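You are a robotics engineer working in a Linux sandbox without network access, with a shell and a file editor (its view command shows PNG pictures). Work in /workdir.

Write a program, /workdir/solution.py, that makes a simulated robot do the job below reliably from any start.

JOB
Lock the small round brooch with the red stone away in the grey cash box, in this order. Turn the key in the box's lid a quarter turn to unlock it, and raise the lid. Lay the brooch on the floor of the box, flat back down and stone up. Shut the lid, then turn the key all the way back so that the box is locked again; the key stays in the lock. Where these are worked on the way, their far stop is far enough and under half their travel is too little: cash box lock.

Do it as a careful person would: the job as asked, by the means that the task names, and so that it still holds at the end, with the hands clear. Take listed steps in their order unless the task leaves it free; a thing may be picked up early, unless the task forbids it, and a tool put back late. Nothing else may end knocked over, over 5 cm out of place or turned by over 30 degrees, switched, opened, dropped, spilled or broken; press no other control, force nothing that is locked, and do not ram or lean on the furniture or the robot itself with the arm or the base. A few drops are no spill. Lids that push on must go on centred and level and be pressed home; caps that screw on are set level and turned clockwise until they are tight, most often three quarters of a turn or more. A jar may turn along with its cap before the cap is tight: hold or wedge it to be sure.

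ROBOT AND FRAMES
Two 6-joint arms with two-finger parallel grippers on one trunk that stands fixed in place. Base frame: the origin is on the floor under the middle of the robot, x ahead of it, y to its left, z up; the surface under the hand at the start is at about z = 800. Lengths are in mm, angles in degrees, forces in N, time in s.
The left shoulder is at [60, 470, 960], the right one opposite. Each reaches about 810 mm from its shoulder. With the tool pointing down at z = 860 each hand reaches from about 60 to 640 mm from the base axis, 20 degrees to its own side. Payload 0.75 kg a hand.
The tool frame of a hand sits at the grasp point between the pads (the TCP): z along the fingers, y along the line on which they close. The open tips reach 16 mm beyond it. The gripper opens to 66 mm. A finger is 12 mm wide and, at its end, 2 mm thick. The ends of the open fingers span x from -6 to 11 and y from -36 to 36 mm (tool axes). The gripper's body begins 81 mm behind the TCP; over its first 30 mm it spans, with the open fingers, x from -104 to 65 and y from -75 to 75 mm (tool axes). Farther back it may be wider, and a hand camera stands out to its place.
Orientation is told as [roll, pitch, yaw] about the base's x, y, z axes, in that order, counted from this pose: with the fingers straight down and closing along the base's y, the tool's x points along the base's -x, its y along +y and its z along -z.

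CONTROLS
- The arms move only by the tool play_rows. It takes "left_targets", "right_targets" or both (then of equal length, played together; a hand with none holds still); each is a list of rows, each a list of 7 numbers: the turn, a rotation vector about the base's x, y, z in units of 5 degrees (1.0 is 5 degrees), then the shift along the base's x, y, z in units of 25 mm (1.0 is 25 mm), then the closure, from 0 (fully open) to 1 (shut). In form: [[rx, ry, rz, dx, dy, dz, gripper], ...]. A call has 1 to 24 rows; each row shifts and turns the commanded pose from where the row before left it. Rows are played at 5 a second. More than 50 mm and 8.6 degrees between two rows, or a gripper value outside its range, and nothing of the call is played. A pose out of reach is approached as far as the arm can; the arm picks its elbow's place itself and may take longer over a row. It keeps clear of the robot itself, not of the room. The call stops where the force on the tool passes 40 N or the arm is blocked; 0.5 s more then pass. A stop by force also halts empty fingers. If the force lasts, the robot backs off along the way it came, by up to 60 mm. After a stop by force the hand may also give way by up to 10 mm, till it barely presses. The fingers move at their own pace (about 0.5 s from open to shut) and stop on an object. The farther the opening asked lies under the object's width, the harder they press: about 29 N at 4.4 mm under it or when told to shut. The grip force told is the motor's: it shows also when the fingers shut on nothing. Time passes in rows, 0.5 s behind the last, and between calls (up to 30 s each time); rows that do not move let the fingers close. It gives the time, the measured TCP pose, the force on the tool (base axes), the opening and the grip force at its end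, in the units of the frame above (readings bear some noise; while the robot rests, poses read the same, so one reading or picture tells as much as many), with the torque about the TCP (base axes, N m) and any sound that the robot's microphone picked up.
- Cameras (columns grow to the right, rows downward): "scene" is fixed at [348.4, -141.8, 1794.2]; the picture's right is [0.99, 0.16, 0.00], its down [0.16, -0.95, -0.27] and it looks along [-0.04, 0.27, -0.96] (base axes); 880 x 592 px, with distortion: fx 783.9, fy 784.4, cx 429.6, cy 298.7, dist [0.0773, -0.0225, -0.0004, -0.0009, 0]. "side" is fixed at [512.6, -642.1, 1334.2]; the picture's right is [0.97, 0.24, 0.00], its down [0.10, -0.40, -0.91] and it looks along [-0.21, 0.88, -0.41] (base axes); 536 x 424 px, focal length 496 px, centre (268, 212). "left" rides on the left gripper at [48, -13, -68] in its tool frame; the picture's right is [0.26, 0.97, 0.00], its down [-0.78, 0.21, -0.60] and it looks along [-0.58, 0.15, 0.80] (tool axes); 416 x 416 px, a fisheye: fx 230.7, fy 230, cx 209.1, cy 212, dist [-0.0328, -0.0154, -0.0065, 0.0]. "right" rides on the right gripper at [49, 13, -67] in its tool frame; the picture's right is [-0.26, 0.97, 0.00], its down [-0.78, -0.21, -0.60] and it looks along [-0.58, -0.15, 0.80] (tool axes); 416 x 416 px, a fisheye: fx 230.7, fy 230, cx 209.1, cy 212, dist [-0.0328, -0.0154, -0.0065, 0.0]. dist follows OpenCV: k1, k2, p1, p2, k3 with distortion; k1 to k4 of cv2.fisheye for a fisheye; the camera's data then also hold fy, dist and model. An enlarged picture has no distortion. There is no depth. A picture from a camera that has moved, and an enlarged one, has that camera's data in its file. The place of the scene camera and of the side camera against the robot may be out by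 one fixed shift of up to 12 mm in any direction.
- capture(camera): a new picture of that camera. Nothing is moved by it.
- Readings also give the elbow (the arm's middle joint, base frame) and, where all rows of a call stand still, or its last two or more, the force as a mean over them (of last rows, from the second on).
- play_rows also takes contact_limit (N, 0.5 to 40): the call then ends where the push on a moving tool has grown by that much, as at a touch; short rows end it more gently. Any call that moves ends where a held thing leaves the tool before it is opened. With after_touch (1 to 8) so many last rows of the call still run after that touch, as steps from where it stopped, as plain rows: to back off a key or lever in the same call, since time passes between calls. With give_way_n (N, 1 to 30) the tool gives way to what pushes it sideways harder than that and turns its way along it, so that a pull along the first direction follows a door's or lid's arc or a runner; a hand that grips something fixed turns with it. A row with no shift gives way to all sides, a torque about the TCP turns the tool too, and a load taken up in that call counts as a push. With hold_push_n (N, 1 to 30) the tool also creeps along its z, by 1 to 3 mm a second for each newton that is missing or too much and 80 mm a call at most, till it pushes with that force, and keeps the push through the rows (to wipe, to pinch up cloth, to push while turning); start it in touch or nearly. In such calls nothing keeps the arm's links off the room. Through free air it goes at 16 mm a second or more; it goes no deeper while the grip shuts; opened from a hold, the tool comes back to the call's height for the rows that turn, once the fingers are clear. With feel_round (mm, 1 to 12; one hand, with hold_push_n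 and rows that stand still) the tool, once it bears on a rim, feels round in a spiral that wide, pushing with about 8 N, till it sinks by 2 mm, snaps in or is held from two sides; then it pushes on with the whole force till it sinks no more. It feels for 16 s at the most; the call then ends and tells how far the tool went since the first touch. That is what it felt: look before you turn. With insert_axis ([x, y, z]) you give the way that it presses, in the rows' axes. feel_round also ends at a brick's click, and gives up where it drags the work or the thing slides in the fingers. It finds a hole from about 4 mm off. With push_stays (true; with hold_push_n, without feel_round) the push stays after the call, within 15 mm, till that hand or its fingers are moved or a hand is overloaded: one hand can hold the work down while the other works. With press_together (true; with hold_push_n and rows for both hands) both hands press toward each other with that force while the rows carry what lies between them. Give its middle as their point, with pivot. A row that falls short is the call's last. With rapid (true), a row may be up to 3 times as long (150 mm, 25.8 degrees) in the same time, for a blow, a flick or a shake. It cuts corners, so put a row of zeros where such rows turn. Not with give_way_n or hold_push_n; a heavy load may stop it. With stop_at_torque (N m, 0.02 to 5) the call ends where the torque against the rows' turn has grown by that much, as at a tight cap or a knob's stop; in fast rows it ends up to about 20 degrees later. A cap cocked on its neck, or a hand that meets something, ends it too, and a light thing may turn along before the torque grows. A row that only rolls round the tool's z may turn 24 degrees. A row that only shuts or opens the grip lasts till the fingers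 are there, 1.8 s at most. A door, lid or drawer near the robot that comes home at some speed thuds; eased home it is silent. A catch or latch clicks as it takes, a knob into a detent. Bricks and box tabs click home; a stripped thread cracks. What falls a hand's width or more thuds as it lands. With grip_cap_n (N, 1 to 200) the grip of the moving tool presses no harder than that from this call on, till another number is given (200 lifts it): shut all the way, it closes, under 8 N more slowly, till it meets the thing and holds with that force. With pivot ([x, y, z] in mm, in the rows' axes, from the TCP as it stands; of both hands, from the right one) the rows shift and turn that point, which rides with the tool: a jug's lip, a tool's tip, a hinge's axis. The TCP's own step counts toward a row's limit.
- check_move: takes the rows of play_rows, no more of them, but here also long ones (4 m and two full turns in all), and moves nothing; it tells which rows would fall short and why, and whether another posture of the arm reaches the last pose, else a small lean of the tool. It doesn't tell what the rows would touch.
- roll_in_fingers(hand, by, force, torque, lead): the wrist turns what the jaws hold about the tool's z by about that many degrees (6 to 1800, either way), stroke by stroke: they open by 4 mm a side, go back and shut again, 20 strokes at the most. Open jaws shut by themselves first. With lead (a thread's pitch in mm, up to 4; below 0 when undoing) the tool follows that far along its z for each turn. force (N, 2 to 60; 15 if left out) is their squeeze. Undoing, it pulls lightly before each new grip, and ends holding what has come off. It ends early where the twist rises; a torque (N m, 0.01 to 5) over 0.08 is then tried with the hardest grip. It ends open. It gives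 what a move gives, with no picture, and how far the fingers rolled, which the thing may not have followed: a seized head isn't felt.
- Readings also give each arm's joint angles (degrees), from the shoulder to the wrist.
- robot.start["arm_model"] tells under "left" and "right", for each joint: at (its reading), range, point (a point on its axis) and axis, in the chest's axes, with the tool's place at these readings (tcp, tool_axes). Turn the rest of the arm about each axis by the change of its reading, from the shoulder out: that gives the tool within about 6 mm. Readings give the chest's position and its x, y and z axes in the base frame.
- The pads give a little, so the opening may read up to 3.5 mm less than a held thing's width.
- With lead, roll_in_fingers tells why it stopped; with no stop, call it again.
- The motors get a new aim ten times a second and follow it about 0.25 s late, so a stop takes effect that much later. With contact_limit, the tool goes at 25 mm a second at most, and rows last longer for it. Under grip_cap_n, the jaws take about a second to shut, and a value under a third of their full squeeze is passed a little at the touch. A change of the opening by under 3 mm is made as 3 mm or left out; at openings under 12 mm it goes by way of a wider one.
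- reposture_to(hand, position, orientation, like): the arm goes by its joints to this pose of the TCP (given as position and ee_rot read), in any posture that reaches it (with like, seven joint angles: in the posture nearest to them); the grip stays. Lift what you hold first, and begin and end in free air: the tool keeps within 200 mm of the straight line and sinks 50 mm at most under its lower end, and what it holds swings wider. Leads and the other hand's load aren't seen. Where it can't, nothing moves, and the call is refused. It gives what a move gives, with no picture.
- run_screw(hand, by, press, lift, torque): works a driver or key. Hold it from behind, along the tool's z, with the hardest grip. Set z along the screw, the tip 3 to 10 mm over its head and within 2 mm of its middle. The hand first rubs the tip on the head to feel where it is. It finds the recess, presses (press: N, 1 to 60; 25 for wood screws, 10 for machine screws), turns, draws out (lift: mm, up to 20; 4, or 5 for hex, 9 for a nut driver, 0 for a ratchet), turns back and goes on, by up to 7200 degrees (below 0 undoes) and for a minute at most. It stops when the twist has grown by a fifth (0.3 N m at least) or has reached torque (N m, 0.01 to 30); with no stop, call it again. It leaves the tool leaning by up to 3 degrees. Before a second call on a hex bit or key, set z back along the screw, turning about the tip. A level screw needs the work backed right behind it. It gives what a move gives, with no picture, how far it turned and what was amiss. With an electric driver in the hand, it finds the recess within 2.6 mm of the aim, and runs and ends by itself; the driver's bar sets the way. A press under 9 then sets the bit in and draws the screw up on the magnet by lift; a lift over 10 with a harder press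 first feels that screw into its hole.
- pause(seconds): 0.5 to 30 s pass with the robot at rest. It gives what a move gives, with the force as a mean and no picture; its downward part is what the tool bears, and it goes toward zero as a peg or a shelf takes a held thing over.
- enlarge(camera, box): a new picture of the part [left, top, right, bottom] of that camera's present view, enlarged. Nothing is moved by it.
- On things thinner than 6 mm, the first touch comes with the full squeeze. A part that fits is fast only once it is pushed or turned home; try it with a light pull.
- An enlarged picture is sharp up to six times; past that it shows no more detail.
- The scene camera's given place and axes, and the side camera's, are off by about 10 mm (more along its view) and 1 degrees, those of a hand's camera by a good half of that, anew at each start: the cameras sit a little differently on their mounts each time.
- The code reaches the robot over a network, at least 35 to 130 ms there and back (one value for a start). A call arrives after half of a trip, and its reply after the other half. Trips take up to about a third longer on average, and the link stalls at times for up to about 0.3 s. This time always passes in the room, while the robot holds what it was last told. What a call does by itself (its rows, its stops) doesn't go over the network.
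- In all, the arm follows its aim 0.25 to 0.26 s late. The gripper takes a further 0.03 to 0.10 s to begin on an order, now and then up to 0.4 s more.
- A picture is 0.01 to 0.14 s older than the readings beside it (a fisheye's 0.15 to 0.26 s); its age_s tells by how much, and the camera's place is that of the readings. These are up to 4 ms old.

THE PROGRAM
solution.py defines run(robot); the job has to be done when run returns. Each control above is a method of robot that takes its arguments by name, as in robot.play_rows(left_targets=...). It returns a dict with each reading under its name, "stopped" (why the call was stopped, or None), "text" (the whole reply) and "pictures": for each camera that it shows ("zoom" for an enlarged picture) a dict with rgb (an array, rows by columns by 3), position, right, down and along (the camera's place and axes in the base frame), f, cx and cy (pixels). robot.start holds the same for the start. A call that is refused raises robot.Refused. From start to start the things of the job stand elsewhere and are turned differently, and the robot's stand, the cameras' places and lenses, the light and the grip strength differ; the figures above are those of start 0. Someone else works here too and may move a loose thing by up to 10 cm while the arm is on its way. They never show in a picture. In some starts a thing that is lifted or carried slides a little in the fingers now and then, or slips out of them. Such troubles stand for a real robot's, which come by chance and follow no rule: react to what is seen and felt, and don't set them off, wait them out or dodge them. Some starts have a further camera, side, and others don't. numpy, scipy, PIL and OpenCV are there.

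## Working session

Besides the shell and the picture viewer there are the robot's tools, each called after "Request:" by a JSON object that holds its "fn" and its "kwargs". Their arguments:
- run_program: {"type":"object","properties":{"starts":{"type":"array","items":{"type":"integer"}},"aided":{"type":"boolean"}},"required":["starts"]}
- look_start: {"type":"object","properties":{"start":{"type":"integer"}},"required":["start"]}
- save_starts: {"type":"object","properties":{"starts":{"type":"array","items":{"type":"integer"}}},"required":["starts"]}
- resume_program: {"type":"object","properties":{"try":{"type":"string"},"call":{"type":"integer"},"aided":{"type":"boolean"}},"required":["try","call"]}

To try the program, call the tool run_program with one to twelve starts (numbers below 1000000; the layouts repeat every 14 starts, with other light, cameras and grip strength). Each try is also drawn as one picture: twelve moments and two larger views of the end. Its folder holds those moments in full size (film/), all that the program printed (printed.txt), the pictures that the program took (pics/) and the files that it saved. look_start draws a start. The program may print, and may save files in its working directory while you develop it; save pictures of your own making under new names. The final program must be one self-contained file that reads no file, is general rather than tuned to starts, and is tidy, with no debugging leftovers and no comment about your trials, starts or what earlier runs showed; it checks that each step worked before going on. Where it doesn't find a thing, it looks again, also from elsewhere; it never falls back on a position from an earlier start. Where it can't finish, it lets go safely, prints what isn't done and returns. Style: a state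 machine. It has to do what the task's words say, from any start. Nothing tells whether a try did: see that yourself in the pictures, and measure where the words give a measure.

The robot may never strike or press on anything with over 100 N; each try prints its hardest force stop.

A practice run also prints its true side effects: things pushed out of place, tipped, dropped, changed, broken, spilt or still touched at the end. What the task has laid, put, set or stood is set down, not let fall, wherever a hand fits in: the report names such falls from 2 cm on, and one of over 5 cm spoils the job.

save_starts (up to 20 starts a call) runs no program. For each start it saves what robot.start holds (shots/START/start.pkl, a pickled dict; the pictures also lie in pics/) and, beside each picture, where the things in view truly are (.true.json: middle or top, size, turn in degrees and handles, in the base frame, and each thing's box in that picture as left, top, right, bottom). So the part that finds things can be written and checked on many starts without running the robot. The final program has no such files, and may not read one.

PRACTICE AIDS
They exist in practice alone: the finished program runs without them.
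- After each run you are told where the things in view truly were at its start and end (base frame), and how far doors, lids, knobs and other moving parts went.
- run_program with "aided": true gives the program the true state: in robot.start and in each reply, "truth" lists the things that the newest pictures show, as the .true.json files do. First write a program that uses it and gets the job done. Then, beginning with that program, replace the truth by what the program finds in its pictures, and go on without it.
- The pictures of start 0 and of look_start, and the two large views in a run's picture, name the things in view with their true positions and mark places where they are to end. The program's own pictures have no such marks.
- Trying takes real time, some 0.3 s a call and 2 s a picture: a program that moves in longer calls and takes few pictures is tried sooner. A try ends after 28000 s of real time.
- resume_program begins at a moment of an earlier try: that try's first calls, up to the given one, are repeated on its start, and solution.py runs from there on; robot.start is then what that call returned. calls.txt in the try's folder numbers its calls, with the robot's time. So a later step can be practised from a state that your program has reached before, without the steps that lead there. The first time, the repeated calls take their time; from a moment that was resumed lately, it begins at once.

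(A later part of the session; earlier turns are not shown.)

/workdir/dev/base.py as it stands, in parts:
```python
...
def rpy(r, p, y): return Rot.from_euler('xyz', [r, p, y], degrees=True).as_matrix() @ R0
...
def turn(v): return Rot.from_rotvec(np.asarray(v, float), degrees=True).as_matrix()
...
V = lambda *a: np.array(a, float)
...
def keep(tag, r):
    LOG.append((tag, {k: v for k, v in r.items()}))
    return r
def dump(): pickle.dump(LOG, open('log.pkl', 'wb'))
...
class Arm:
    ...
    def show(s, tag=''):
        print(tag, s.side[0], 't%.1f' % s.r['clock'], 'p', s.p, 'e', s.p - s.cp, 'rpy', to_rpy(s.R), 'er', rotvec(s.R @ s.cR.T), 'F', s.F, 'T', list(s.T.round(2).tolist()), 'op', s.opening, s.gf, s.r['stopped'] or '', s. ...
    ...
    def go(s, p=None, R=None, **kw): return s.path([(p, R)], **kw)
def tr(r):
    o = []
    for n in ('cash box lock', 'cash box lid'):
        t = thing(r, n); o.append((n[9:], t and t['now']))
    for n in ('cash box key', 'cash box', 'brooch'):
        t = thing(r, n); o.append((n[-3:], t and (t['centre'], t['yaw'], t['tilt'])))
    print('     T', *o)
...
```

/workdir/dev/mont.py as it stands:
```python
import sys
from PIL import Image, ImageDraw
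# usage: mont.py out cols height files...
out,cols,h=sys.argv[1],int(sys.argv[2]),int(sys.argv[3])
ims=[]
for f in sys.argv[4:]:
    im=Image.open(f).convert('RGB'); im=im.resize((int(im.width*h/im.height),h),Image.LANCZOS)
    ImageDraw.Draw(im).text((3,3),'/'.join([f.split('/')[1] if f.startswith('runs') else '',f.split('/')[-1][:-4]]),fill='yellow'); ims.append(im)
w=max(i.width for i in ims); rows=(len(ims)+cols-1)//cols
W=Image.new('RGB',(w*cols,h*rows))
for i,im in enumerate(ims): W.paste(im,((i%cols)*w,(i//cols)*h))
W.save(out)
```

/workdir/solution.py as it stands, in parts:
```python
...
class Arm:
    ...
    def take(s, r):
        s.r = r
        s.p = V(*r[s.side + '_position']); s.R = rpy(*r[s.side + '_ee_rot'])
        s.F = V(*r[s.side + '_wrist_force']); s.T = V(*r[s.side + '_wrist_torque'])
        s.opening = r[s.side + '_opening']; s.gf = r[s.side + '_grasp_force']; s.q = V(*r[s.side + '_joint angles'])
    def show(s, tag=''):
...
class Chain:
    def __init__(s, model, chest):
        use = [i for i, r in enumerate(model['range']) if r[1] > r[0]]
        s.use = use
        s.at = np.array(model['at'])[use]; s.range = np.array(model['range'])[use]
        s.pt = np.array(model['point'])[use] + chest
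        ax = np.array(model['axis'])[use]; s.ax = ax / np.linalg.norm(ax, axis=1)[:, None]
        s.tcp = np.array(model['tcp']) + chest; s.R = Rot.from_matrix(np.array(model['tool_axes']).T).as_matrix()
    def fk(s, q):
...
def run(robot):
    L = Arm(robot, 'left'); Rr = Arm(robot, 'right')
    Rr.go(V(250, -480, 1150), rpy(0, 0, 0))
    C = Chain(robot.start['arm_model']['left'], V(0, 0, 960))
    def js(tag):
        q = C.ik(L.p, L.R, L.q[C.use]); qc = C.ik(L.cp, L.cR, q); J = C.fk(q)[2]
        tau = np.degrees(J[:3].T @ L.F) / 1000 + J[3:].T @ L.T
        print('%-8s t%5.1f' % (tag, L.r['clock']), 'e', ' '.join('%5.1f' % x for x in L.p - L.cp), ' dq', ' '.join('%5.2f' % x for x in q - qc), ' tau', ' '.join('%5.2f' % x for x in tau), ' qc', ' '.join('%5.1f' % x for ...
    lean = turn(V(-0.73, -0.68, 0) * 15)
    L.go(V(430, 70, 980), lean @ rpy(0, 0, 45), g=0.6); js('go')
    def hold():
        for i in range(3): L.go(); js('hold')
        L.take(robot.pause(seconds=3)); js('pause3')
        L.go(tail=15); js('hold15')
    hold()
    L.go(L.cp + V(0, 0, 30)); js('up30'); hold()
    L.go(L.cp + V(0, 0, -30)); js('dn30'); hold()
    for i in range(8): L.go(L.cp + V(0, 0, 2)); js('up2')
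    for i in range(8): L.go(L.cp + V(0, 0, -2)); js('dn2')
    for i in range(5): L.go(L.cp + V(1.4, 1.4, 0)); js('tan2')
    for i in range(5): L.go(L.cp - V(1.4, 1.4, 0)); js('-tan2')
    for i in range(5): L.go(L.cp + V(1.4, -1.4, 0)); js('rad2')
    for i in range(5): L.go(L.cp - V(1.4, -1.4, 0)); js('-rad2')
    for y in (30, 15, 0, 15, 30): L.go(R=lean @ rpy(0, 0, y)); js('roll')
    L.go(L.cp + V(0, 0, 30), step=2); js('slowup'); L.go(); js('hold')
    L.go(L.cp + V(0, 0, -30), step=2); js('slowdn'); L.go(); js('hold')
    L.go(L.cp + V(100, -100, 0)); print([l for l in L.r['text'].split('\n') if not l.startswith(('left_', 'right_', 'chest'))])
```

```bash
cd /workdir && cut -c1-122 runs/007_start0/printed.txt | head -50
```

```text
go       t  6.7 e  -4.2   4.1  -0.9  dq  0.27 -0.80  1.37 -0.68  0.11  0.30  tau -0.20  0.39  3.33  0.01  2.91 -0.01  qc  
hold     t  7.5 e  -3.4   3.3  -0.6  dq  0.29 -0.77  1.32 -0.75 -0.16  0.54  tau  0.27 -0.27  2.25  0.21  2.29  0.03  qc  
hold     t  8.2 e  -3.4   3.2  -0.6  dq  0.30 -0.76  1.29 -0.75 -0.15  0.54  tau -0.12 -0.08  2.13  0.01  2.11 -0.03  qc  
hold     t  9.0 e  -3.3   3.1  -0.6  dq  0.30 -0.72  1.24 -0.75 -0.13  0.54  tau -0.11 -0.04  2.21  0.01  2.12 -0.03  qc  
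pause3   t 12.5 e  -3.1   2.9  -0.8  dq  0.30 -0.73  1.31 -0.76 -0.29  0.55  tau -0.10 -0.24  1.61  0.04  1.70 -0.00  qc  
hold15   t 16.3 e  -3.0   2.7  -0.8  dq  0.30 -0.68  1.23 -0.76 -0.26  0.55  tau -0.03 -0.23  1.12  0.03  1.23 -0.04  qc  
up30     t 17.2 e  -2.8   2.5  -5.5  dq  0.30 -0.52  1.83 -0.73 -0.82  0.48  tau  0.07  3.43  6.43  0.11  3.81 -0.01  qc  
hold     t 18.0 e  -2.9   2.6  -5.3  dq  0.30 -0.48  1.70 -0.72 -0.64  0.48  tau -0.42  2.38  4.56 -0.08  2.64  0.02  qc  
hold     t 18.8 e  -2.8   2.5  -5.1  dq  0.30 -0.52  1.75 -0.73 -0.74  0.48  tau  0.45  2.00  4.17  0.25  2.48  0.01  qc  
hold     t 19.5 e  -2.8   2.5  -5.0  dq  0.30 -0.52  1.73 -0.73 -0.73  0.48  tau -0.42  2.08  3.96 -0.12  2.24 -0.03  qc  
pause3   t 23.0 e  -2.6   2.4  -4.5  dq  0.29 -0.47  1.55 -0.72 -0.60  0.47  tau  0.23  1.98  3.81  0.14  2.19 -0.03  qc  
hold15   t 26.8 e  -2.4   2.2  -4.0  dq  0.30 -0.48  1.50 -0.76 -0.63  0.58  tau -0.23  1.25  2.74 -0.05  1.64 -0.02  qc  
dn30     t 27.7 e  -2.3   2.1   0.6  dq  0.29 -0.58  0.81 -0.76 -0.04  0.54  tau -0.37 -3.23 -4.17 -0.11 -1.81 -0.02  qc  
hold     t 28.5 e  -2.4   1.9   0.0  dq  0.32 -0.55  0.87 -0.76 -0.14  0.57  tau -0.31 -2.59 -3.32 -0.10 -1.33 -0.01  qc  
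hold     t 29.2 e  -2.5   2.0  -0.3  dq  0.32 -0.57  0.97 -0.77 -0.21  0.57  tau -0.13 -2.84 -3.53 -0.05 -1.45  0.00  qc  
hold     t 30.0 e  -2.5   2.1  -0.5  dq  0.31 -0.51  0.89 -0.76 -0.10  0.56  tau -0.14 -2.37 -3.22 -0.02 -1.40 -0.02  qc  
pause3   t 33.5 e  -2.7   2.3  -1.4  dq  0.31 -0.56  1.14 -0.76 -0.30  0.56  tau -0.07 -2.29 -2.30 -0.01 -0.70 -0.01  qc  
hold15   t 37.3 e  -2.9   2.4  -2.2  dq  0.32 -0.52  1.21 -0.76 -0.31  0.57  tau -0.24 -1.70 -1.57 -0.06 -0.40  0.00  qc  
up2      t 38.1 e  -3.0   2.5  -4.3  dq  0.32 -0.51  1.60 -0.76 -0.71  0.57  tau -0.18  1.38  2.82 -0.02  1.47 -0.03  qc  
up2      t 38.8 e  -3.5   2.9  -5.8  dq  0.32 -0.48  1.81 -0.75 -0.74  0.57  tau  0.18  3.12  5.88  0.10  3.27 -0.02  qc  
up2      t 39.6 e  -3.4   2.9  -6.0  dq  0.31 -0.40  1.69 -0.74 -0.61  0.55  tau  0.17  3.12  6.09  0.10  3.46  0.01  qc  
up2      t 40.4 e  -2.9   2.6  -5.7  dq  0.30 -0.36  1.59 -0.74 -0.64  0.53  tau  0.30  2.90  6.08  0.16  3.57  0.00  qc  
up2      t 41.1 e  -3.3   2.7  -6.6  dq  0.32 -0.36  1.74 -0.74 -0.70  0.55  tau -0.11  3.63  6.45  0.02  3.58 -0.01  qc  
up2      t 41.9 e  -2.9   2.6  -5.7  dq  0.29 -0.31  1.48 -0.73 -0.49  0.52  tau -0.11  2.95  6.08 -0.02  3.58 -0.02  qc  
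up2      t 42.6 e  -3.2   2.9  -6.3  dq  0.30 -0.40  1.76 -0.73 -0.67  0.52  tau  0.12  3.08  6.08  0.12  3.52  0.03  qc  
up2      t 43.4 e  -3.0   2.4  -6.5  dq  0.32 -0.30  1.62 -0.73 -0.64  0.53  tau -0.20  2.71  5.75  0.02  3.44  0.00  qc  
dn2      t 44.1 e  -3.0   2.3  -4.2  dq  0.33 -0.30  1.18 -0.73 -0.20  0.54  tau -0.43  1.13  3.14 -0.12  2.20 -0.02  qc  
dn2      t 44.9 e  -2.7   2.1  -2.1  dq  0.32 -0.31  0.82 -0.74  0.08  0.53  tau -0.30 -1.03 -0.26 -0.15  0.56 -0.03  qc  
dn2      t 45.6 e  -1.7   1.0  -0.1  dq  0.33 -0.30  0.48 -0.76  0.00  0.55  tau  0.22 -3.09 -3.73  0.08 -1.51 -0.02  qc  
dn2      t 46.4 e  -2.1   1.5  -0.9  dq  0.32 -0.35  0.71 -0.75 -0.07  0.55  tau -0.37 -2.77 -4.04 -0.14 -1.91 -0.01  qc  
dn2      t 47.1 e  -2.1   1.4  -1.2  dq  0.33 -0.33  0.73 -0.76 -0.11  0.56  tau -0.08 -2.87 -4.10 -0.04 -1.89 -0.00  qc  
dn2      t 47.9 e  -1.9   1.5  -1.6  dq  0.30 -0.38  0.91 -0.76 -0.34  0.55  tau  0.18 -3.15 -4.16 -0.01 -1.85 -0.03  qc  
dn2      t 48.6 e  -2.2   1.7  -0.5  dq  0.31 -0.48  0.85 -0.76 -0.19  0.56  tau  0.44 -2.85 -3.91  0.06 -1.74 -0.08  qc  
dn2      t 49.4 e  -2.0   1.6  -0.1  dq  0.30 -0.44  0.71 -0.76 -0.09  0.55  tau  0.49 -3.12 -4.17  0.13 -1.83 -0.03  qc  
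tan2     t 50.2 e  -2.8   1.0  -0.9  dq  0.43 -0.37  0.74 -0.82 -0.08  0.79  tau  0.15 -3.26 -4.42  0.03 -1.99  0.04  qc  
tan2     t 50.9 e  -2.7   1.9  -1.9  dq  0.40 -0.48  1.11 -0.94 -0.34  0.88  tau -0.31 -2.47 -3.09 -0.21 -1.22  0.03  qc  
tan2     t 51.7 e  -2.7   1.7  -2.1  dq  0.41 -0.37  0.96 -0.94 -0.20  0.89  tau  0.58 -0.80  0.03  0.11  0.51 -0.00  qc  
tan2     t 52.4 e  -2.5   2.0  -2.4  dq  0.37 -0.39  1.04 -0.93 -0.27  0.84  tau -0.23 -0.69  0.10 -0.18  0.52 -0.00  qc  
tan2     t 53.2 e  -2.5   2.0  -2.6  dq  0.37 -0.39  1.07 -0.93 -0.31  0.84  tau  0.17 -1.31 -1.63 -0.07 -0.70 -0.05  qc  
-tan2    t 53.9 e  -1.2   3.4  -2.7  dq  0.15 -0.41  1.13 -0.87 -0.34  0.61  tau  0.02  0.25  1.30 -0.08  0.98 -0.02  qc  
-tan2    t 54.7 e  -1.2   3.4  -2.6  dq  0.14 -0.41  1.12 -0.84 -0.32  0.49  tau -0.56 -0.68 -0.37 -0.20  0.04 -0.04  qc  
-tan2    t 55.4 e  -1.3   3.1  -2.6  dq  0.13 -0.38  1.06 -0.74 -0.30  0.48  tau -0.63 -1.17 -0.66 -0.17  0.02 -0.01  qc  
-tan2    t 56.2 e  -1.8   2.6  -2.7  dq  0.18 -0.38  1.07 -0.64 -0.32  0.52  tau -0.34 -0.55 -0.21 -0.02  0.14 -0.00  qc  
-tan2    t 57.0 e  -1.6   3.2  -2.6  dq  0.11 -0.44  1.17 -0.63 -0.34  0.45  tau  0.02 -1.85 -1.77  0.11 -0.53  0.03  qc  
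rad2     t 57.7 e  -3.3   4.3  -2.6  dq  0.17 -0.89  1.91 -0.64 -0.64  0.51  tau  0.01  2.72  6.16  0.14  3.78  0.01  qc  
rad2     t 58.5 e  -2.4   3.5  -0.9  dq  0.16 -0.82  1.49 -0.65 -0.50  0.49  tau  0.34  3.01  7.27  0.21  4.55 -0.01  qc  
rad2     t 59.2 e  -2.8   3.4  -1.0  dq  0.20 -0.94  1.75 -0.66 -0.72  0.54  tau -0.50  2.54  6.94 -0.03  4.51  0.03  qc  
rad2     t 60.0 e  -3.0   3.4  -0.8  dq  0.22 -0.99  1.79 -0.67 -0.72  0.55  tau -0.39  2.55  6.87 -0.02  4.48 -0.01  qc  
rad2     t 60.7 e  -3.2   3.4  -1.3  dq  0.23 -1.02  1.95 -0.67 -0.85  0.57  tau  0.22  2.44  6.74  0.22  4.47  0.04  qc  
-rad2    t 61.5 e  -1.8   1.9  -1.3  dq  0.23 -0.53  1.13 -0.67 -0.51  0.57  tau -0.58 -1.83 -1.69 -0.13 -0.53  0.04  qc  
```

```bash
cd /workdir && cat > dev/t1.py <<'E'
exec(open('dev/base.py').read())
tiles=[]
for s in range(20):
    st=pickle.load(open(f'shots/{s}/start.pkl','rb'))
    for h in ('left','right'):
        p=st['pictures'][h]; R=rpy(*st[h+'_ee_rot']); t=V(*st[h+'_position'])
        if s<8 and h=='left' or s<2: print(s,h,p['rgb'].shape[:2],p['model'],p['f'],p['cx'],p['cy'],p['dist'].tolist(),R.T@(p['position']-t),(R.T@p['along']).round(3).tolist(),(R.T@p['right']).round(3).tolist())
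        if s<12: tiles.append(p['rgb'][100:240,100:340])
    p=st['pictures']['scene']; print(s,'scene',p['f'],p.get('model'),end='; ')
W=np.vstack([np.hstack(tiles[i:i+6]) for i in range(0,24,6)])
cv2.imwrite('dev/m.png',W[...,::-1])
E
python3 dev/t1.py
```

```text
0 left (416, 416) fisheye 230.7 209.1 212.0 [-0.0328, -0.0154, -0.0065, 0.0] [ 48.6 -11.8 -68.7] [-0.576, 0.153, 0.803] [0.258, 0.966, 0.001]
0 right (416, 416) fisheye 230.7 209.1 212.0 [-0.0328, -0.0154, -0.0065, 0.0] [ 48.6  13.2 -66.4] [-0.577, -0.152, 0.802] [-0.254, 0.967, 0.0]
0 scene 783.9 radial; 1 left (416, 416) fisheye 230.7 209.1 212.0 [-0.0328, -0.0154, -0.0065, 0.0] [ 48.5 -12.1 -68.3] [-0.578, 0.152, 0.802] [0.256, 0.967, 0.002]
1 right (416, 416) fisheye 230.7 209.1 212.0 [-0.0328, -0.0154, -0.0065, 0.0] [ 43.1  11.8 -61.6] [-0.577, -0.154, 0.802] [-0.257, 0.966, 0.001]
1 scene 783.9 radial; 2 left (416, 416) fisheye 230.7 209.1 212.0 [-0.0328, -0.0154, -0.0065, 0.0] [ 48.4 -14.1 -68.6] [-0.577, 0.154, 0.802] [0.256, 0.967, -0.001]
2 scene 783.9 radial; 3 left (416, 416) fisheye 230.7 209.1 212.0 [-0.0328, -0.0154, -0.0065, 0.0] [ 47.9 -11.6 -68.2] [-0.577, 0.151, 0.802] [0.255, 0.967, 0.001]
3 scene 783.9 radial; 4 left (416, 416) fisheye 230.7 209.1 212.0 [-0.0328, -0.0154, -0.0065, 0.0] [ 46.2 -12.8 -68.5] [-0.578, 0.153, 0.801] [0.256, 0.967, -0.0]
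4 scene 687.9 radial; 5 left (416, 416) fisheye 230.7 209.1 212.0 [-0.0328, -0.0154, -0.0065, 0.0] [ 47.4 -11.3 -68.6] [-0.576, 0.155, 0.803] [0.257, 0.966, -0.002]
5 scene 693.8 radial; 6 left (416, 416) fisheye 230.7 209.1 212.0 [-0.0328, -0.0154, -0.0065, 0.0] [ 46.3 -12.4 -68.7] [-0.576, 0.154, 0.803] [0.258, 0.966, -0.001]
6 scene 783.9 radial; 7 left (416, 416) fisheye 230.7 209.1 212.0 [-0.0328, -0.0154, -0.0065, 0.0] [ 46.7 -14.  -68.6] [-0.575, 0.155, 0.803] [0.256, 0.967, -0.003]
7 scene 763.8 radial; 8 scene 783.9 radial; 9 scene 783.9 radial; 10 scene 783.9 radial; 11 scene 783.9 radial; 12 scene 783.9 radial; 13 scene 783.9 radial; 14 scene 783.9 radial; 15 scene 783.9 radial; 16 scene 783.9 radial; 17 scene 708.5 radial; 18 scene 783.9 radial; 19 scene 631.2 radial; 
```

View /workdir/dev/m.png

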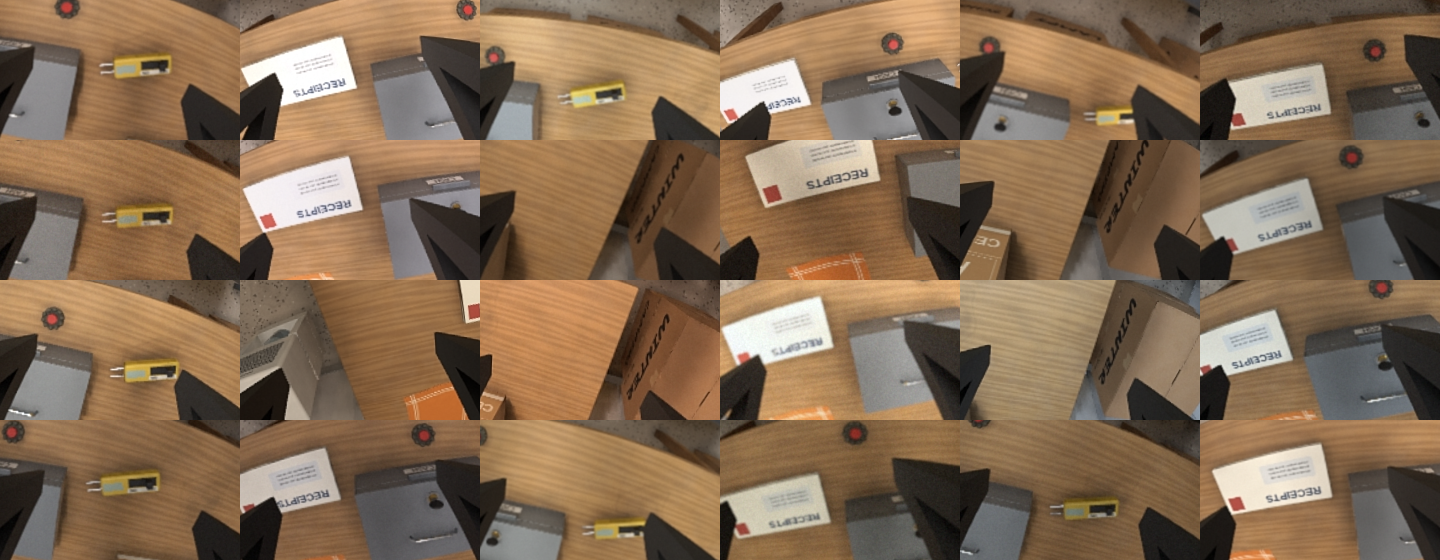

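```bash
cd /workdir && cat > dev/e5.py <<'E'
def run(robot):
    L = Arm(robot, 'left')
    L.g = 0.5
    R = turn(V(-30, 0, 0)) @ rpy(0, 0, -90)
    L.go(V(470, 75, 950), turn(V(-20, 0, 0)) @ rpy(0, 0, -45))
    L.go(V(509, 70, 935), R, tail=2)
    L.go(V(509, 70, 893), R, tail=2); L.show(); tr(L.r)
    keep('c', robot.capture(camera='left'))
    L.go(g=1, tail=2); L.show(); tr(L.r)
    keep('z', robot.enlarge(camera='side', box=[265, 200, 445, 400]))
    H = V(588, 53, 861); p0 = V(510, 70, 899); d = L.cp - p0 + V(0, 0, 12)
    for a in (5, 10, 20, 30, 40):
        L.go(H + turn([0, a, 0]) @ (p0 - H) + d, turn(V(0, -a * 0.3, 0)) @ R, step=5); L.show(); tr(L.r)
    keep('z', robot.enlarge(camera='side', box=[265, 200, 445, 400]))
    L.go(g=0.6); L.show(); tr(L.r); print(L.r['text'][-100:])
    L.go(tail=10); L.show(); tr(L.r)
    keep('z', robot.enlarge(camera='side', box=[265, 200, 445, 400]))
    dump()
E
sed -i 's/^def tr(r):/def tr(r):\n    t = lambda n: thing(r, n) or {}\n    print("     T lock", t("cash box lock").get("now"), "lid", t("cash box lid").get("now"), "key", t("cash box key").get("yaw"), "box", t("cash box").get("centre"), t("cash box").get("yaw"))\ndef tr_(r):/' dev/base.py
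cat dev/base.py dev/e5.py > solution.py
```

```text
(no output)
```

Request:
{"fn": "resume_program", "kwargs": {"try": "005_start0", "call": 27, "aided": true}}

```text
start 0: the program ran to its end; ended at 45 s after 15 calls; force stops 0; side effects: cash key was pushed out of place; cash box lid is still touched; picture: runs/008_start0/film.png
truly, at the start (base frame, mm): cash box lock middle [445.0, 53.0, 877.0], turned to -0.0 degrees (shut 0.0, open 90.0); cash box lid middle [498.0, 53.0, 878.0], turned to -0.0 degrees (shut 0.0, open 100.0); brooch middle [339.0, 138.0, 806.0], turned 132.0 degrees; cash box key middle [445.0, 53.0, 901.0], turned 90.0 degrees; moisture meter switch middle [400.0, 326.0, 833.0], slid to 0.0 (shut 0.0, open 22.0); moisture meter middle [419.0, 285.0, 812.0], turned -70.0 degrees; stuffed envelope middle [400.0, -217.0, 812.0], turned -90.0 degrees; stuffed envelope middle [400.0, -217.0, 804.0], turned -90.0 degrees; cash box middle [500.0, 53.0, 830.0], turned -90.0 degrees
truly, at the end (base frame, mm): cash box lock middle [468.0, 56.0, 943.0], turned to 88.4 degrees (shut 0.0, open 90.0); cash box lid middle [515.0, 55.0, 918.0], turned to 28.3 degrees (shut 0.0, open 100.0); brooch middle [339.0, 138.0, 806.0], turned 132.0 degrees; cash box top [498.0, 55.0, 804.0], turned -91.0 degrees; cash box key middle [479.0, 56.0, 963.0], turned 1.0 degrees; cash box middle [498.0, 55.0, 830.0], turned -91.0 degrees; moisture meter middle [419.0, 285.0, 812.0], turned -70.0 degrees; moisture meter switch middle [400.0, 326.0, 833.0], slid to 0.0 (shut 0.0, open 22.0); stuffed envelope middle [400.0, -217.0, 812.0], turned -90.0 degrees; stuffed envelope middle [400.0, -217.0, 804.0], turned -90.0 degrees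; stored box middle [680.0, 433.0, 950.0], turned 90.0 degrees; stored box middle [680.0, 433.0, 850.0], turned -90.0 degrees
truly, parts that move: cash box lock turns from 0 (shut) to 90 (open) degrees: -0 at the start, -0 to 88.4 on the way, 88.4 at the end; cash box lid turns from 0 (shut) to 100 (open) degrees: -0 at the start, -0 to 37 on the way, 28.3 at the end; moisture meter switch slides from 0 (shut) to 22 (open) mm: 0 at the start, 0 to 0 on the way, 0 at the end
 l t33.6 p [510.4  69.4 903.7] e [ 1.4 -0.6 10.7] rpy [ -1.8 -30.6 -89.7] er [-0.6  1.6 -0.6] F [ 6.9 -4.8  5.8] T [0.26, 0.26, -0.23] op 32.6 0.1  
     T lock 88.4 lid -0.0 key 2.0 box [501.0, 53.0, 830.0] -90.0
 l t35.0 p [512.1  71.1 903.3] e [ 3.1  1.1 10.3] rpy [ -1.7 -30.5 -89.4] er [-0.5  1.5 -0.3] F [-3.2  3.6  2.8] T [-0.1, -0.3, 0.18] op 5.6 29.4  
     T lock 88.4 lid -0.0 key 2.0 box [493.0, 55.0, 830.0] -89.0
 l t36.4 p [511.6  72.5 905.8] e [-1.   2.5 -5.9] rpy [ -1.7 -29.4 -89.4] er [ 0.6  3.  -0.2] F [-20.8  12.8  -9.1] T [-0.37, -0.31, 0.35] op 5.6 29.0  
     T lock 88.4 lid 2.0 key 2.0 box [492.0, 57.0, 830.0] -89.0
 l t37.4 p [514.4  72.1 909.4] e [-2.4  2.1 -8.6] rpy [ -0.8 -29.4 -89.9] er [ 0.6  3.7 -0.3] F [-21.   13.4  -9.2] T [-0.18, -0.06, 0.28] op 5.6 28.7  
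     T lock 88.4 lid 4.9 key 2.0 box [493.0, 56.0, 830.0] -90.0
 l t38.7 p [523.6  71.2 919.9] e [-3.1  1.2 -9.5] rpy [  2.5 -29.  -91.8] er [ 1.   3.8 -0.5] F [-21.7  13.8  -9. ] T [-0.04, 0.13, 0.08] op 5.6 29.1  
     T lock 88.4 lid 13.9 key 1.0 box [495.0, 56.0, 830.0] -90.0
 l t40.1 p [535.2  71.2 933.3] e [-3.3  1.2 -5.6] rpy [  6.2 -29.  -93.5] er [ 0.9  3.6 -0.4] F [-27.5  15.9 -10. ] T [0.07, 0.32, 0.07] op 5.6 29.1  
     T lock 88.4 lid 27.2 key 1.0 box [495.0, 56.0, 831.0] -90.0
 l t41.5 p [547.7  69.8 939.9] e [-4.  -0.2 -6.3] rpy [  9.4 -29.1 -95.2] er [ 0.6  3.8 -0.5] F [-30.7  17.3 -10.7] T [-0.16, 0.14, 0.11] op 5.6 28.6  
     T lock 88.4 lid 36.8 key 1.0 box [496.0, 55.0, 830.0] -91.0
 l t42.5 p [549.5  68.7 944.1] e [-2.2 -1.3 -2.1] rpy [ 10.2 -29.2 -95.8] er [ 0.4  3.1 -0.7] F [-12.4   7.8  -3.4] T [0.17, 0.09, -0.03] op 27.1 1.0  
     T lock 88.4 lid 28.2 key 1.0 box None -91.0
]
chest position: [0.0, -0.1, 960.0]
chest axes: [[1.0, 0.0, 0.0], [0.0, 1.0, 0.0], [0.0, 0.0, 1.0]]
 l t45.3 p [549.6  68.5 944.3] e [-2.1 -1.5 -1.9] rpy [ 10.3 -29.2 -95.8] er [ 0.4  3.  -0.7] F [-10.2   6.1  -2.2] T [0.07, 0.06, 0.0] op 27.1 1.9  
     T lock 88.4 lid 28.3 key 1.0 box None -91.0
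```

```bash
cd /workdir && python3 dev/mont.py dev/m.png 4 380 $(ls runs/008_start0/pics/*.png | tail -n 4); cat runs/008_start0/calls.txt | tail -7
cat > dev/e7.py <<'E'
def run(robot):
    L = Arm(robot, 'left')
    L.g = 0.6
    r = robot.play_rows(left_targets=[[0, 0, 0, -2, 0, 3, 0.6]], rapid=True); tr(r); print(r['clock'], r['text'][-150:], list(r.keys())[-6:])
    for i in range(3):
        r = robot.pause(seconds=0.5); tr(r); print(r['clock'], r['text'][-60:])
E
cat dev/base.py dev/e7.py > solution.py
```

```text
36 38.7 s play_rows
37 40.1 s play_rows
38 41.5 s play_rows
39 41.6 s enlarge
40 42.5 s play_rows
41 45.3 s play_rows
42 45.3 s enlarge
```

View /workdir/dev/m.png

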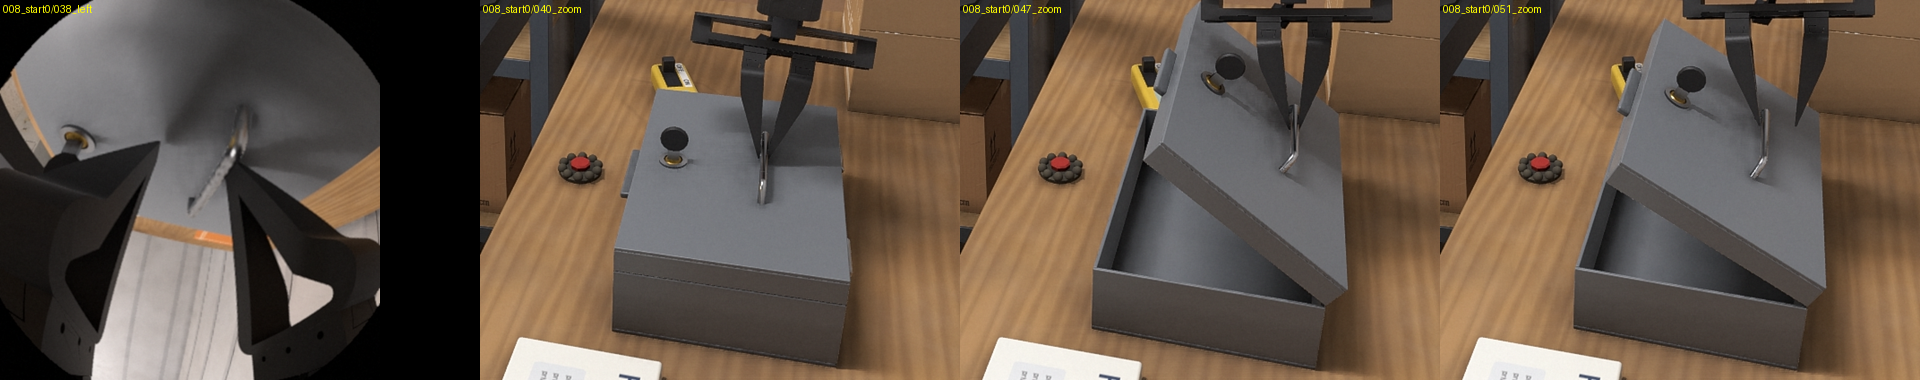

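Request:
{"fn": "resume_program", "kwargs": {"try": "008_start0", "call": 41, "aided": true}}

```text
start 0: the program ran to its end; ended at 49 s after 4 calls; force stops 0; side effects: cash key was pushed out of place; picture: runs/009_start0/film.png
truly, at the start (base frame, mm): cash box lock middle [445.0, 53.0, 877.0], turned to -0.0 degrees (shut 0.0, open 90.0); cash box lid middle [498.0, 53.0, 878.0], turned to -0.0 degrees (shut 0.0, open 100.0); brooch middle [339.0, 138.0, 806.0], turned 132.0 degrees; cash box key middle [445.0, 53.0, 901.0], turned 90.0 degrees; moisture meter switch middle [400.0, 326.0, 833.0], slid to 0.0 (shut 0.0, open 22.0); moisture meter middle [419.0, 285.0, 812.0], turned -70.0 degrees; stuffed envelope middle [400.0, -217.0, 812.0], turned -90.0 degrees; stuffed envelope middle [400.0, -217.0, 804.0], turned -90.0 degrees; cash box middle [500.0, 53.0, 830.0], turned -90.0 degrees
truly, at the end (base frame, mm): cash box lock middle [443.0, 57.0, 877.0], turned to 88.4 degrees (shut 0.0, open 90.0); cash box lid middle [497.0, 55.0, 878.0], turned to -0.0 degrees (shut 0.0, open 100.0); brooch middle [339.0, 138.0, 806.0], turned 132.0 degrees; cash box key middle [443.0, 57.0, 901.0], turned 0.0 degrees; cash box middle [498.0, 55.0, 830.0], turned -91.0 degrees; moisture meter middle [419.0, 285.0, 812.0], turned -70.0 degrees; moisture meter switch middle [400.0, 326.0, 833.0], slid to 0.0 (shut 0.0, open 22.0); stuffed envelope middle [400.0, -217.0, 812.0], turned -90.0 degrees; stuffed envelope middle [400.0, -217.0, 804.0], turned -90.0 degrees; stored box middle [680.0, 433.0, 950.0], turned 90.0 degrees; stored box middle [680.0, 433.0, 850.0], turned -90.0 degrees
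truly, parts that move: cash box lock turns from 0 (shut) to 90 (open) degrees: -0 at the start, -0 to 88.4 on the way, 88.4 at the end; cash box lid turns from 0 (shut) to 100 (open) degrees: -0 at the start, -0 to 37 on the way, -0 at the end; moisture meter switch slides from 0 (shut) to 22 (open) mm: 0 at the start, 0 to 0 on the way, 0 at the end
     T lock 88.4 lid -0.0 key 0.0 box [498.0, 55.0, 830.0] -91.0
46.0 the tool's z of: [110.0, -230.0]
chest position: [0.0, -0.1, 960.0]
chest axes: [[1.0, 0.0, 0.0001], [0.0, 1.0, 0.0], [-0.0001, 0.0, 1.0]]
heard: thud ["left joints allow a turn about the tool's z of", 'chest position', 'chest axes', 'heard', 'truth', 'pictures']
     T lock 88.4 lid -0.0 key 0.0 box [498.0, 55.0, 830.0] -91.0
47.1 st axes: [[1.0, 0.0, 0.0], [0.0, 1.0, 0.0], [0.0, 0.0, 1.0]]
     T lock 88.4 lid -0.0 key 0.0 box [498.0, 55.0, 830.0] -91.0
48.1 st axes: [[1.0, 0.0, 0.0], [0.0, 1.0, 0.0], [0.0, 0.0, 1.0]]
     T lock 88.4 lid -0.0 key 0.0 box [498.0, 55.0, 830.0] -91.0
49.2 st axes: [[1.0, 0.0, 0.0], [0.0, 1.0, 0.0], [0.0, 0.0, 1.0]]
```

```bash
cd /workdir && mkdir -p src && cat > src/00_head.py <<'E'
"""Lock the brooch away in the cash box: unlock, raise the lid, lay the brooch in, shut, lock.

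Lengths are in mm and angles in degrees. A pose is a 4x4 matrix. The box frame has its
origin on the table under the middle of the box, x toward the hinge and z up.
"""
import cv2
import numpy as np
from scipy.spatial.transform import Rotation


# ---------------------------------------------------------------- geometry

def vec(*values):
    return np.array(values, float)


def unit(v):
    return v / np.linalg.norm(v, axis=-1, keepdims=True)


def turn(rotation_vector):
    return Rotation.from_rotvec(np.asarray(rotation_vector, float), degrees=True).as_matrix()


def rotvec(matrix):
    return Rotation.from_matrix(matrix).as_rotvec(degrees=True)


def pose(position=(0, 0, 0), axes=np.eye(3)):
    result = np.eye(4)
    result[:3, :3], result[:3, 3] = axes, position
    return result


def inverse(frame):
    return pose(-frame[:3, :3].T @ frame[:3, 3], frame[:3, :3].T)


def apply(frame, points):
    return np.asarray(points, float) @ frame[:3, :3].T + frame[:3, 3]


def shifted(frame, shift):
    return pose(frame[:3, 3] + shift, frame[:3, :3])


def difference(to, start):
    """The shift and the turn (six numbers, outer axes) that lead from one pose to another."""
    return np.r_[to[:3, 3] - start[:3, 3], rotvec(to[:3, :3] @ start[:3, :3].T)]


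def nudged(frame, change):
    return pose(frame[:3, 3] + change[:3], turn(change[3:6]) @ frame[:3, :3])


def between(start, to, mm, degrees):
    """Evenly spaced poses after `start` up to `to`, at most so far apart."""
    change = difference(to, start)
    count = int(max(np.linalg.norm(change[:3]) / mm, np.linalg.norm(change[3:]) / degrees)) + 1
    return [nudged(start, change * (i + 1) / count) for i in range(count)]


FINGERS_DOWN = np.diag([-1.0, 1.0, -1.0])


def aim(heading, dip, spin=0.0):
    """Tool axes with the fingers pointing along `heading`, `dip` below the level."""
    return turn([0, 0, heading]) @ turn([0, dip - 90, 0]) @ FINGERS_DOWN @ turn([0, 0, spin])


class Setback(Exception):
    """A step did not work out."""

E
cat > src/10_arm.py <<'E'

# ---------------------------------------------------------------- arms

FULL_OPENING = 66.0
TIP = 16.0                  # the fingertips lie this far beyond the TCP
STRAIGHTEST_ELBOW = 29.5    # the controller does not stretch the arm further
FRICTION_LAG = vec(0.14, 1.1, 0.5, 0.15, 0.3, 0.4)   # first guess of how far each joint trails


class Chain:
    """Kinematics of one arm, from the model that the robot supplies."""

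    def __init__(self, model, chest):
        self.used = [i for i, (low, high) in enumerate(model["range"]) if high > low]
        self.at = np.array(model["at"])[self.used]
        self.range = np.array(model["range"])[self.used]
        self.points = apply(chest, model["point"])[self.used]
        self.axes = unit(np.array(model["axis"])[self.used]) @ chest[:3, :3].T
        self.tool = chest @ pose(model["tcp"], turn(rotvec(np.array(model["tool_axes"]).T)))
        self.shoulder = self.points[1]

    def forward(self, joints):
        """The tool's pose and its Jacobian (per degree)."""
        frame, points, axes = np.eye(4), [], []
        turns = turn(self.axes * (joints - self.at)[:, None])
        for point, axis, rotation in zip(self.points, self.axes, turns):
            points.append(apply(frame, point))
            axes.append(frame[:3, :3] @ axis)
            frame = frame @ pose(point - rotation @ point, rotation)
        tool = frame @ self.tool
        return tool, np.hstack([np.radians(np.cross(axes, tool[:3, 3] - points)), axes]).T

    def solve(self, target, joints):
        """The joint angles nearest to `joints` that give the pose, or come closest to it."""
        weight = vec(1, 1, 1, 3, 3, 3)
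        low, high = self.range.T.copy()
        low[2] = STRAIGHTEST_ELBOW - 10
        for _ in range(40):
            tool, jacobian = self.forward(joints)
            jacobian = jacobian * weight[:, None]
            step = np.linalg.solve(jacobian.T @ jacobian + 0.01 * np.eye(6),
                                   jacobian.T @ (difference(target, tool) * weight))
            size = np.abs(step).max()
            joints = np.clip(joints + step * 20 / max(size, 20), low, high)
            if size < 0.01:
                break
        return joints


class Arm:
    """One arm, moved in the frame of its own readings.

    Friction lets each joint stop short of its command, so the command leads each joint
    in the way that it is going, by the lag last seen in that direction.
    """

    def __init__(self, robot, side):
        self.robot, self.side = robot, side
        self.sign = 1.0 if side == "left" else -1.0
        chest = pose(robot.start["chest position"], np.array(robot.start["chest axes"]).T)
        self.chain = Chain(robot.start["arm_model"][side], chest)
        self.lead_up, self.lead_down = FRICTION_LAG.copy(), -FRICTION_LAG
        self.note(robot.start)
        self.asked_opening = self.opening
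        self.command, self.command_joints = self.read, self.joints

    def note(self, reply):
        self.reply = reply
        angles = Rotation.from_euler("xyz", reply[self.side + "_ee_rot"], degrees=True)
        self.read = pose(reply[self.side + "_position"], angles.as_matrix() @ FINGERS_DOWN)
        self.joints = self.chain.solve(self.read, np.array(reply[self.side + "_joint angles"])[self.chain.used])
        self.opening = reply[self.side + "_opening"]
        self.squeeze = reply[self.side + "_grasp_force"]
        self.force = np.array(reply[self.side + "_wrist_force"])
        self.torque = np.array(reply[self.side + "_wrist_torque"])

    def reposture(self, target, like):
        """Go to a pose by the joints. This also makes the commanded pose known."""
        angles = Rotation.from_matrix(target[:3, :3] @ FINGERS_DOWN).as_euler("xyz", degrees=True)
        seven = np.zeros(7)
        seven[self.chain.used] = like
        self.note(self.robot.reposture_to(hand=self.side, position=target[:3, 3].tolist(),
                                          orientation=angles.tolist(), like=seven.tolist()))
        self.command = self.read if self.reply["stopped"] else target
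        self.command_joints = self.chain.solve(self.command, self.joints)

    def play(self, commands, openings=None, **options):
        """Send joint commands as rows. Returns why the robot stopped early, or None."""
        if openings is None:
            openings = [self.asked_opening] * len(commands)
        rows = []
        for joints, opening in zip(commands, openings):
            joints = np.clip(joints, self.chain.range[:, 0] + 3, self.chain.range[:, 1] - 3)
            joints[2] = max(joints[2], STRAIGHTEST_ELBOW)
            for command in between(self.command, self.chain.forward(joints)[0], 45, 8):
                change = difference(command, self.command)
                rows.append([*(change[3:] / 5).tolist(), *(change[:3] / 25).tolist(),
                             float(np.clip(1 - opening / FULL_OPENING, 0, 1))])
                self.command = command
            self.command_joints, self.asked_opening = joints, opening
        for first in range(0, len(rows), 24):
            self.note(self.robot.play_rows(**{self.side + "_targets": rows[first:first + 24]}, **options))
            if self.reply["stopped"]:
                self.command, self.command_joints = self.read, self.joints
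                return self.reply["stopped"]
        return None

    def follow(self, poses, openings=None, **options):
        """Go through closely spaced poses, one a row."""
        joints = anchor = self.joints
        lead = self.command_joints - self.joints
        way = np.zeros(6)
        commands = []
        for target in poses:
            joints = self.chain.solve(target, joints)
            moving = np.abs(joints - anchor) > 0.05
            way = np.where(moving, np.sign(joints - anchor), way)
            anchor = np.where(moving, joints, anchor)
            commands.append(joints + np.select([way > 0, way < 0], [self.lead_up, self.lead_down], lead))
        self.way = way
        return self.play(commands, openings, **options)

    def learn_lag(self):
        """After a move through free air: remember how far each joint stayed behind."""
        lead = np.clip(self.command_joints - self.joints, -2.5 * FRICTION_LAG - 0.3, 2.5 * FRICTION_LAG + 0.3)
        self.lead_up = np.where(self.way > 0, lead, self.lead_up)
        self.lead_down = np.where(self.way < 0, lead, self.lead_down)

    def set_opening(self, opening, **options):
        return self.play([self.command_joints] * 2, [opening] * 2, **options)

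E
cat > dev/log.py <<'E'

import pickle
np.set_printoptions(precision=1, suppress=True, linewidth=200)
LOG = []
def keep(tag, r, **kw):
    LOG.append((tag, dict(r, **kw))); return r
def dump(): pickle.dump(LOG, open('log.pkl', 'wb'))
def thing(r, name):
    for t in r.get('truth') or []:
        if t['name'] == name and 'centre' in t: return t
def f2(v): return ' '.join('%5.2f' % x for x in v)
def f1(v): return ' '.join('%5.1f' % x for x in v)
def tr(r):
    t = lambda n: thing(r, n) or {}
    return "| lock %s lid %s key %s box %s %s" % (t("cash box lock").get("now"), t("cash box lid").get("now"), t("cash box key").get("yaw"), t("cash box").get("centre"), t("cash box").get("yaw"))
E
cat > dev/e8.py <<'E'
def run(robot):
    c = vec(*thing(robot.start, 'cash box')['centre']) - [0, 0, 30]; br = vec(*thing(robot.start, 'brooch')['centre'])
    arms = {s: Arm(robot, s) for s in ('left', 'right')}
    for A in arms.values():
        T = pose([340, A.sign * 400, 1080], aim(0, 90)); A.reposture(T, A.chain.solve(T, A.joints))
        print(A.side, 'rep', f2(A.command_joints - A.joints), A.reply['clock'])
        for o in (66, 15, 40):
            A.set_opening(o); keep('cal', robot.capture(camera=A.side), side=A.side, read=A.read, opening=A.opening, q=A.joints)
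    keep('scene', robot.capture(camera='scene'))
    A = arms['left' if c[1] > 0 else 'right']; s = A.sign
    def go(tag, p, R, pic=True):
        T = pose(c + p, R)
        for i in range(4 if pic else 1):
            ps = between(A.read, T, 25, 7)
            st = A.follow(ps + [T]); e = difference(A.read, T)
            print(tag, i, 'e', f1(e), 'lead', ' '.join('%s%5.2f' % ('-0+'[int(w) + 1], x) for w, x in zip(A.way, A.command_joints - A.joints)), 'F', f1(A.force), st or '', [k for k in A.reply if 'reach' in k], f1(A.joints) if i == 0 else '')
            if not st: A.learn_lag()
            if np.linalg.norm(e[:3]) < 0.7: break
        if pic: keep(tag, robot.capture(camera=A.side), side=A.side, read=A.read, opening=A.opening, q=A.joints, box=c, way=A.way)
    out = unit((c + [-55, 0, 0] - A.chain.shoulder) * [1, 1, 0]); lean = turn(np.cross(out, [0, 0, 1]) * 25)
    go('hi', vec(-55, 0, 190) - 30 * out, lean @ aim(90, 90))
    for y in (90, 45, 0): go('key%d' % y, vec(-55, 0, 152), lean @ aim(y, 90))
    go('mid', vec(-20, s * 50, 150), aim(-s * 60, 65))
    go('brooch', br - c + [-20, 0, 130], aim(-s * 20, 70), False)
    go('brooch', br - c + [-20, 0, 60], aim(-s * 20, 70))
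    go('x', vec(-160, s * 25, 170), aim(0, 50, s * 45), False)
    go('tab', vec(-150, s * 25, 120), aim(0, 17, s * 90))
    go('tab', vec(-130, s * 25, 90), aim(0, 17, s * 90))
    go('x', vec(-130, s * 25, 190), aim(0, 40, s * 90), False)
    go('a45', vec(-30, s * 40, 190), aim(-s * 10, 50, s * 90))
    go('a70', vec(40, s * 90, 210), aim(-s * 50, 40, s * 30))
    go('a100', vec(115, s * 100, 210), aim(-s * 60, 22, 0))
    keep('side', robot.capture(camera='scene'))
    dump()
E
cat src/00_head.py src/10_arm.py dev/log.py dev/e8.py > solution.py
```

```text
(no output)
```

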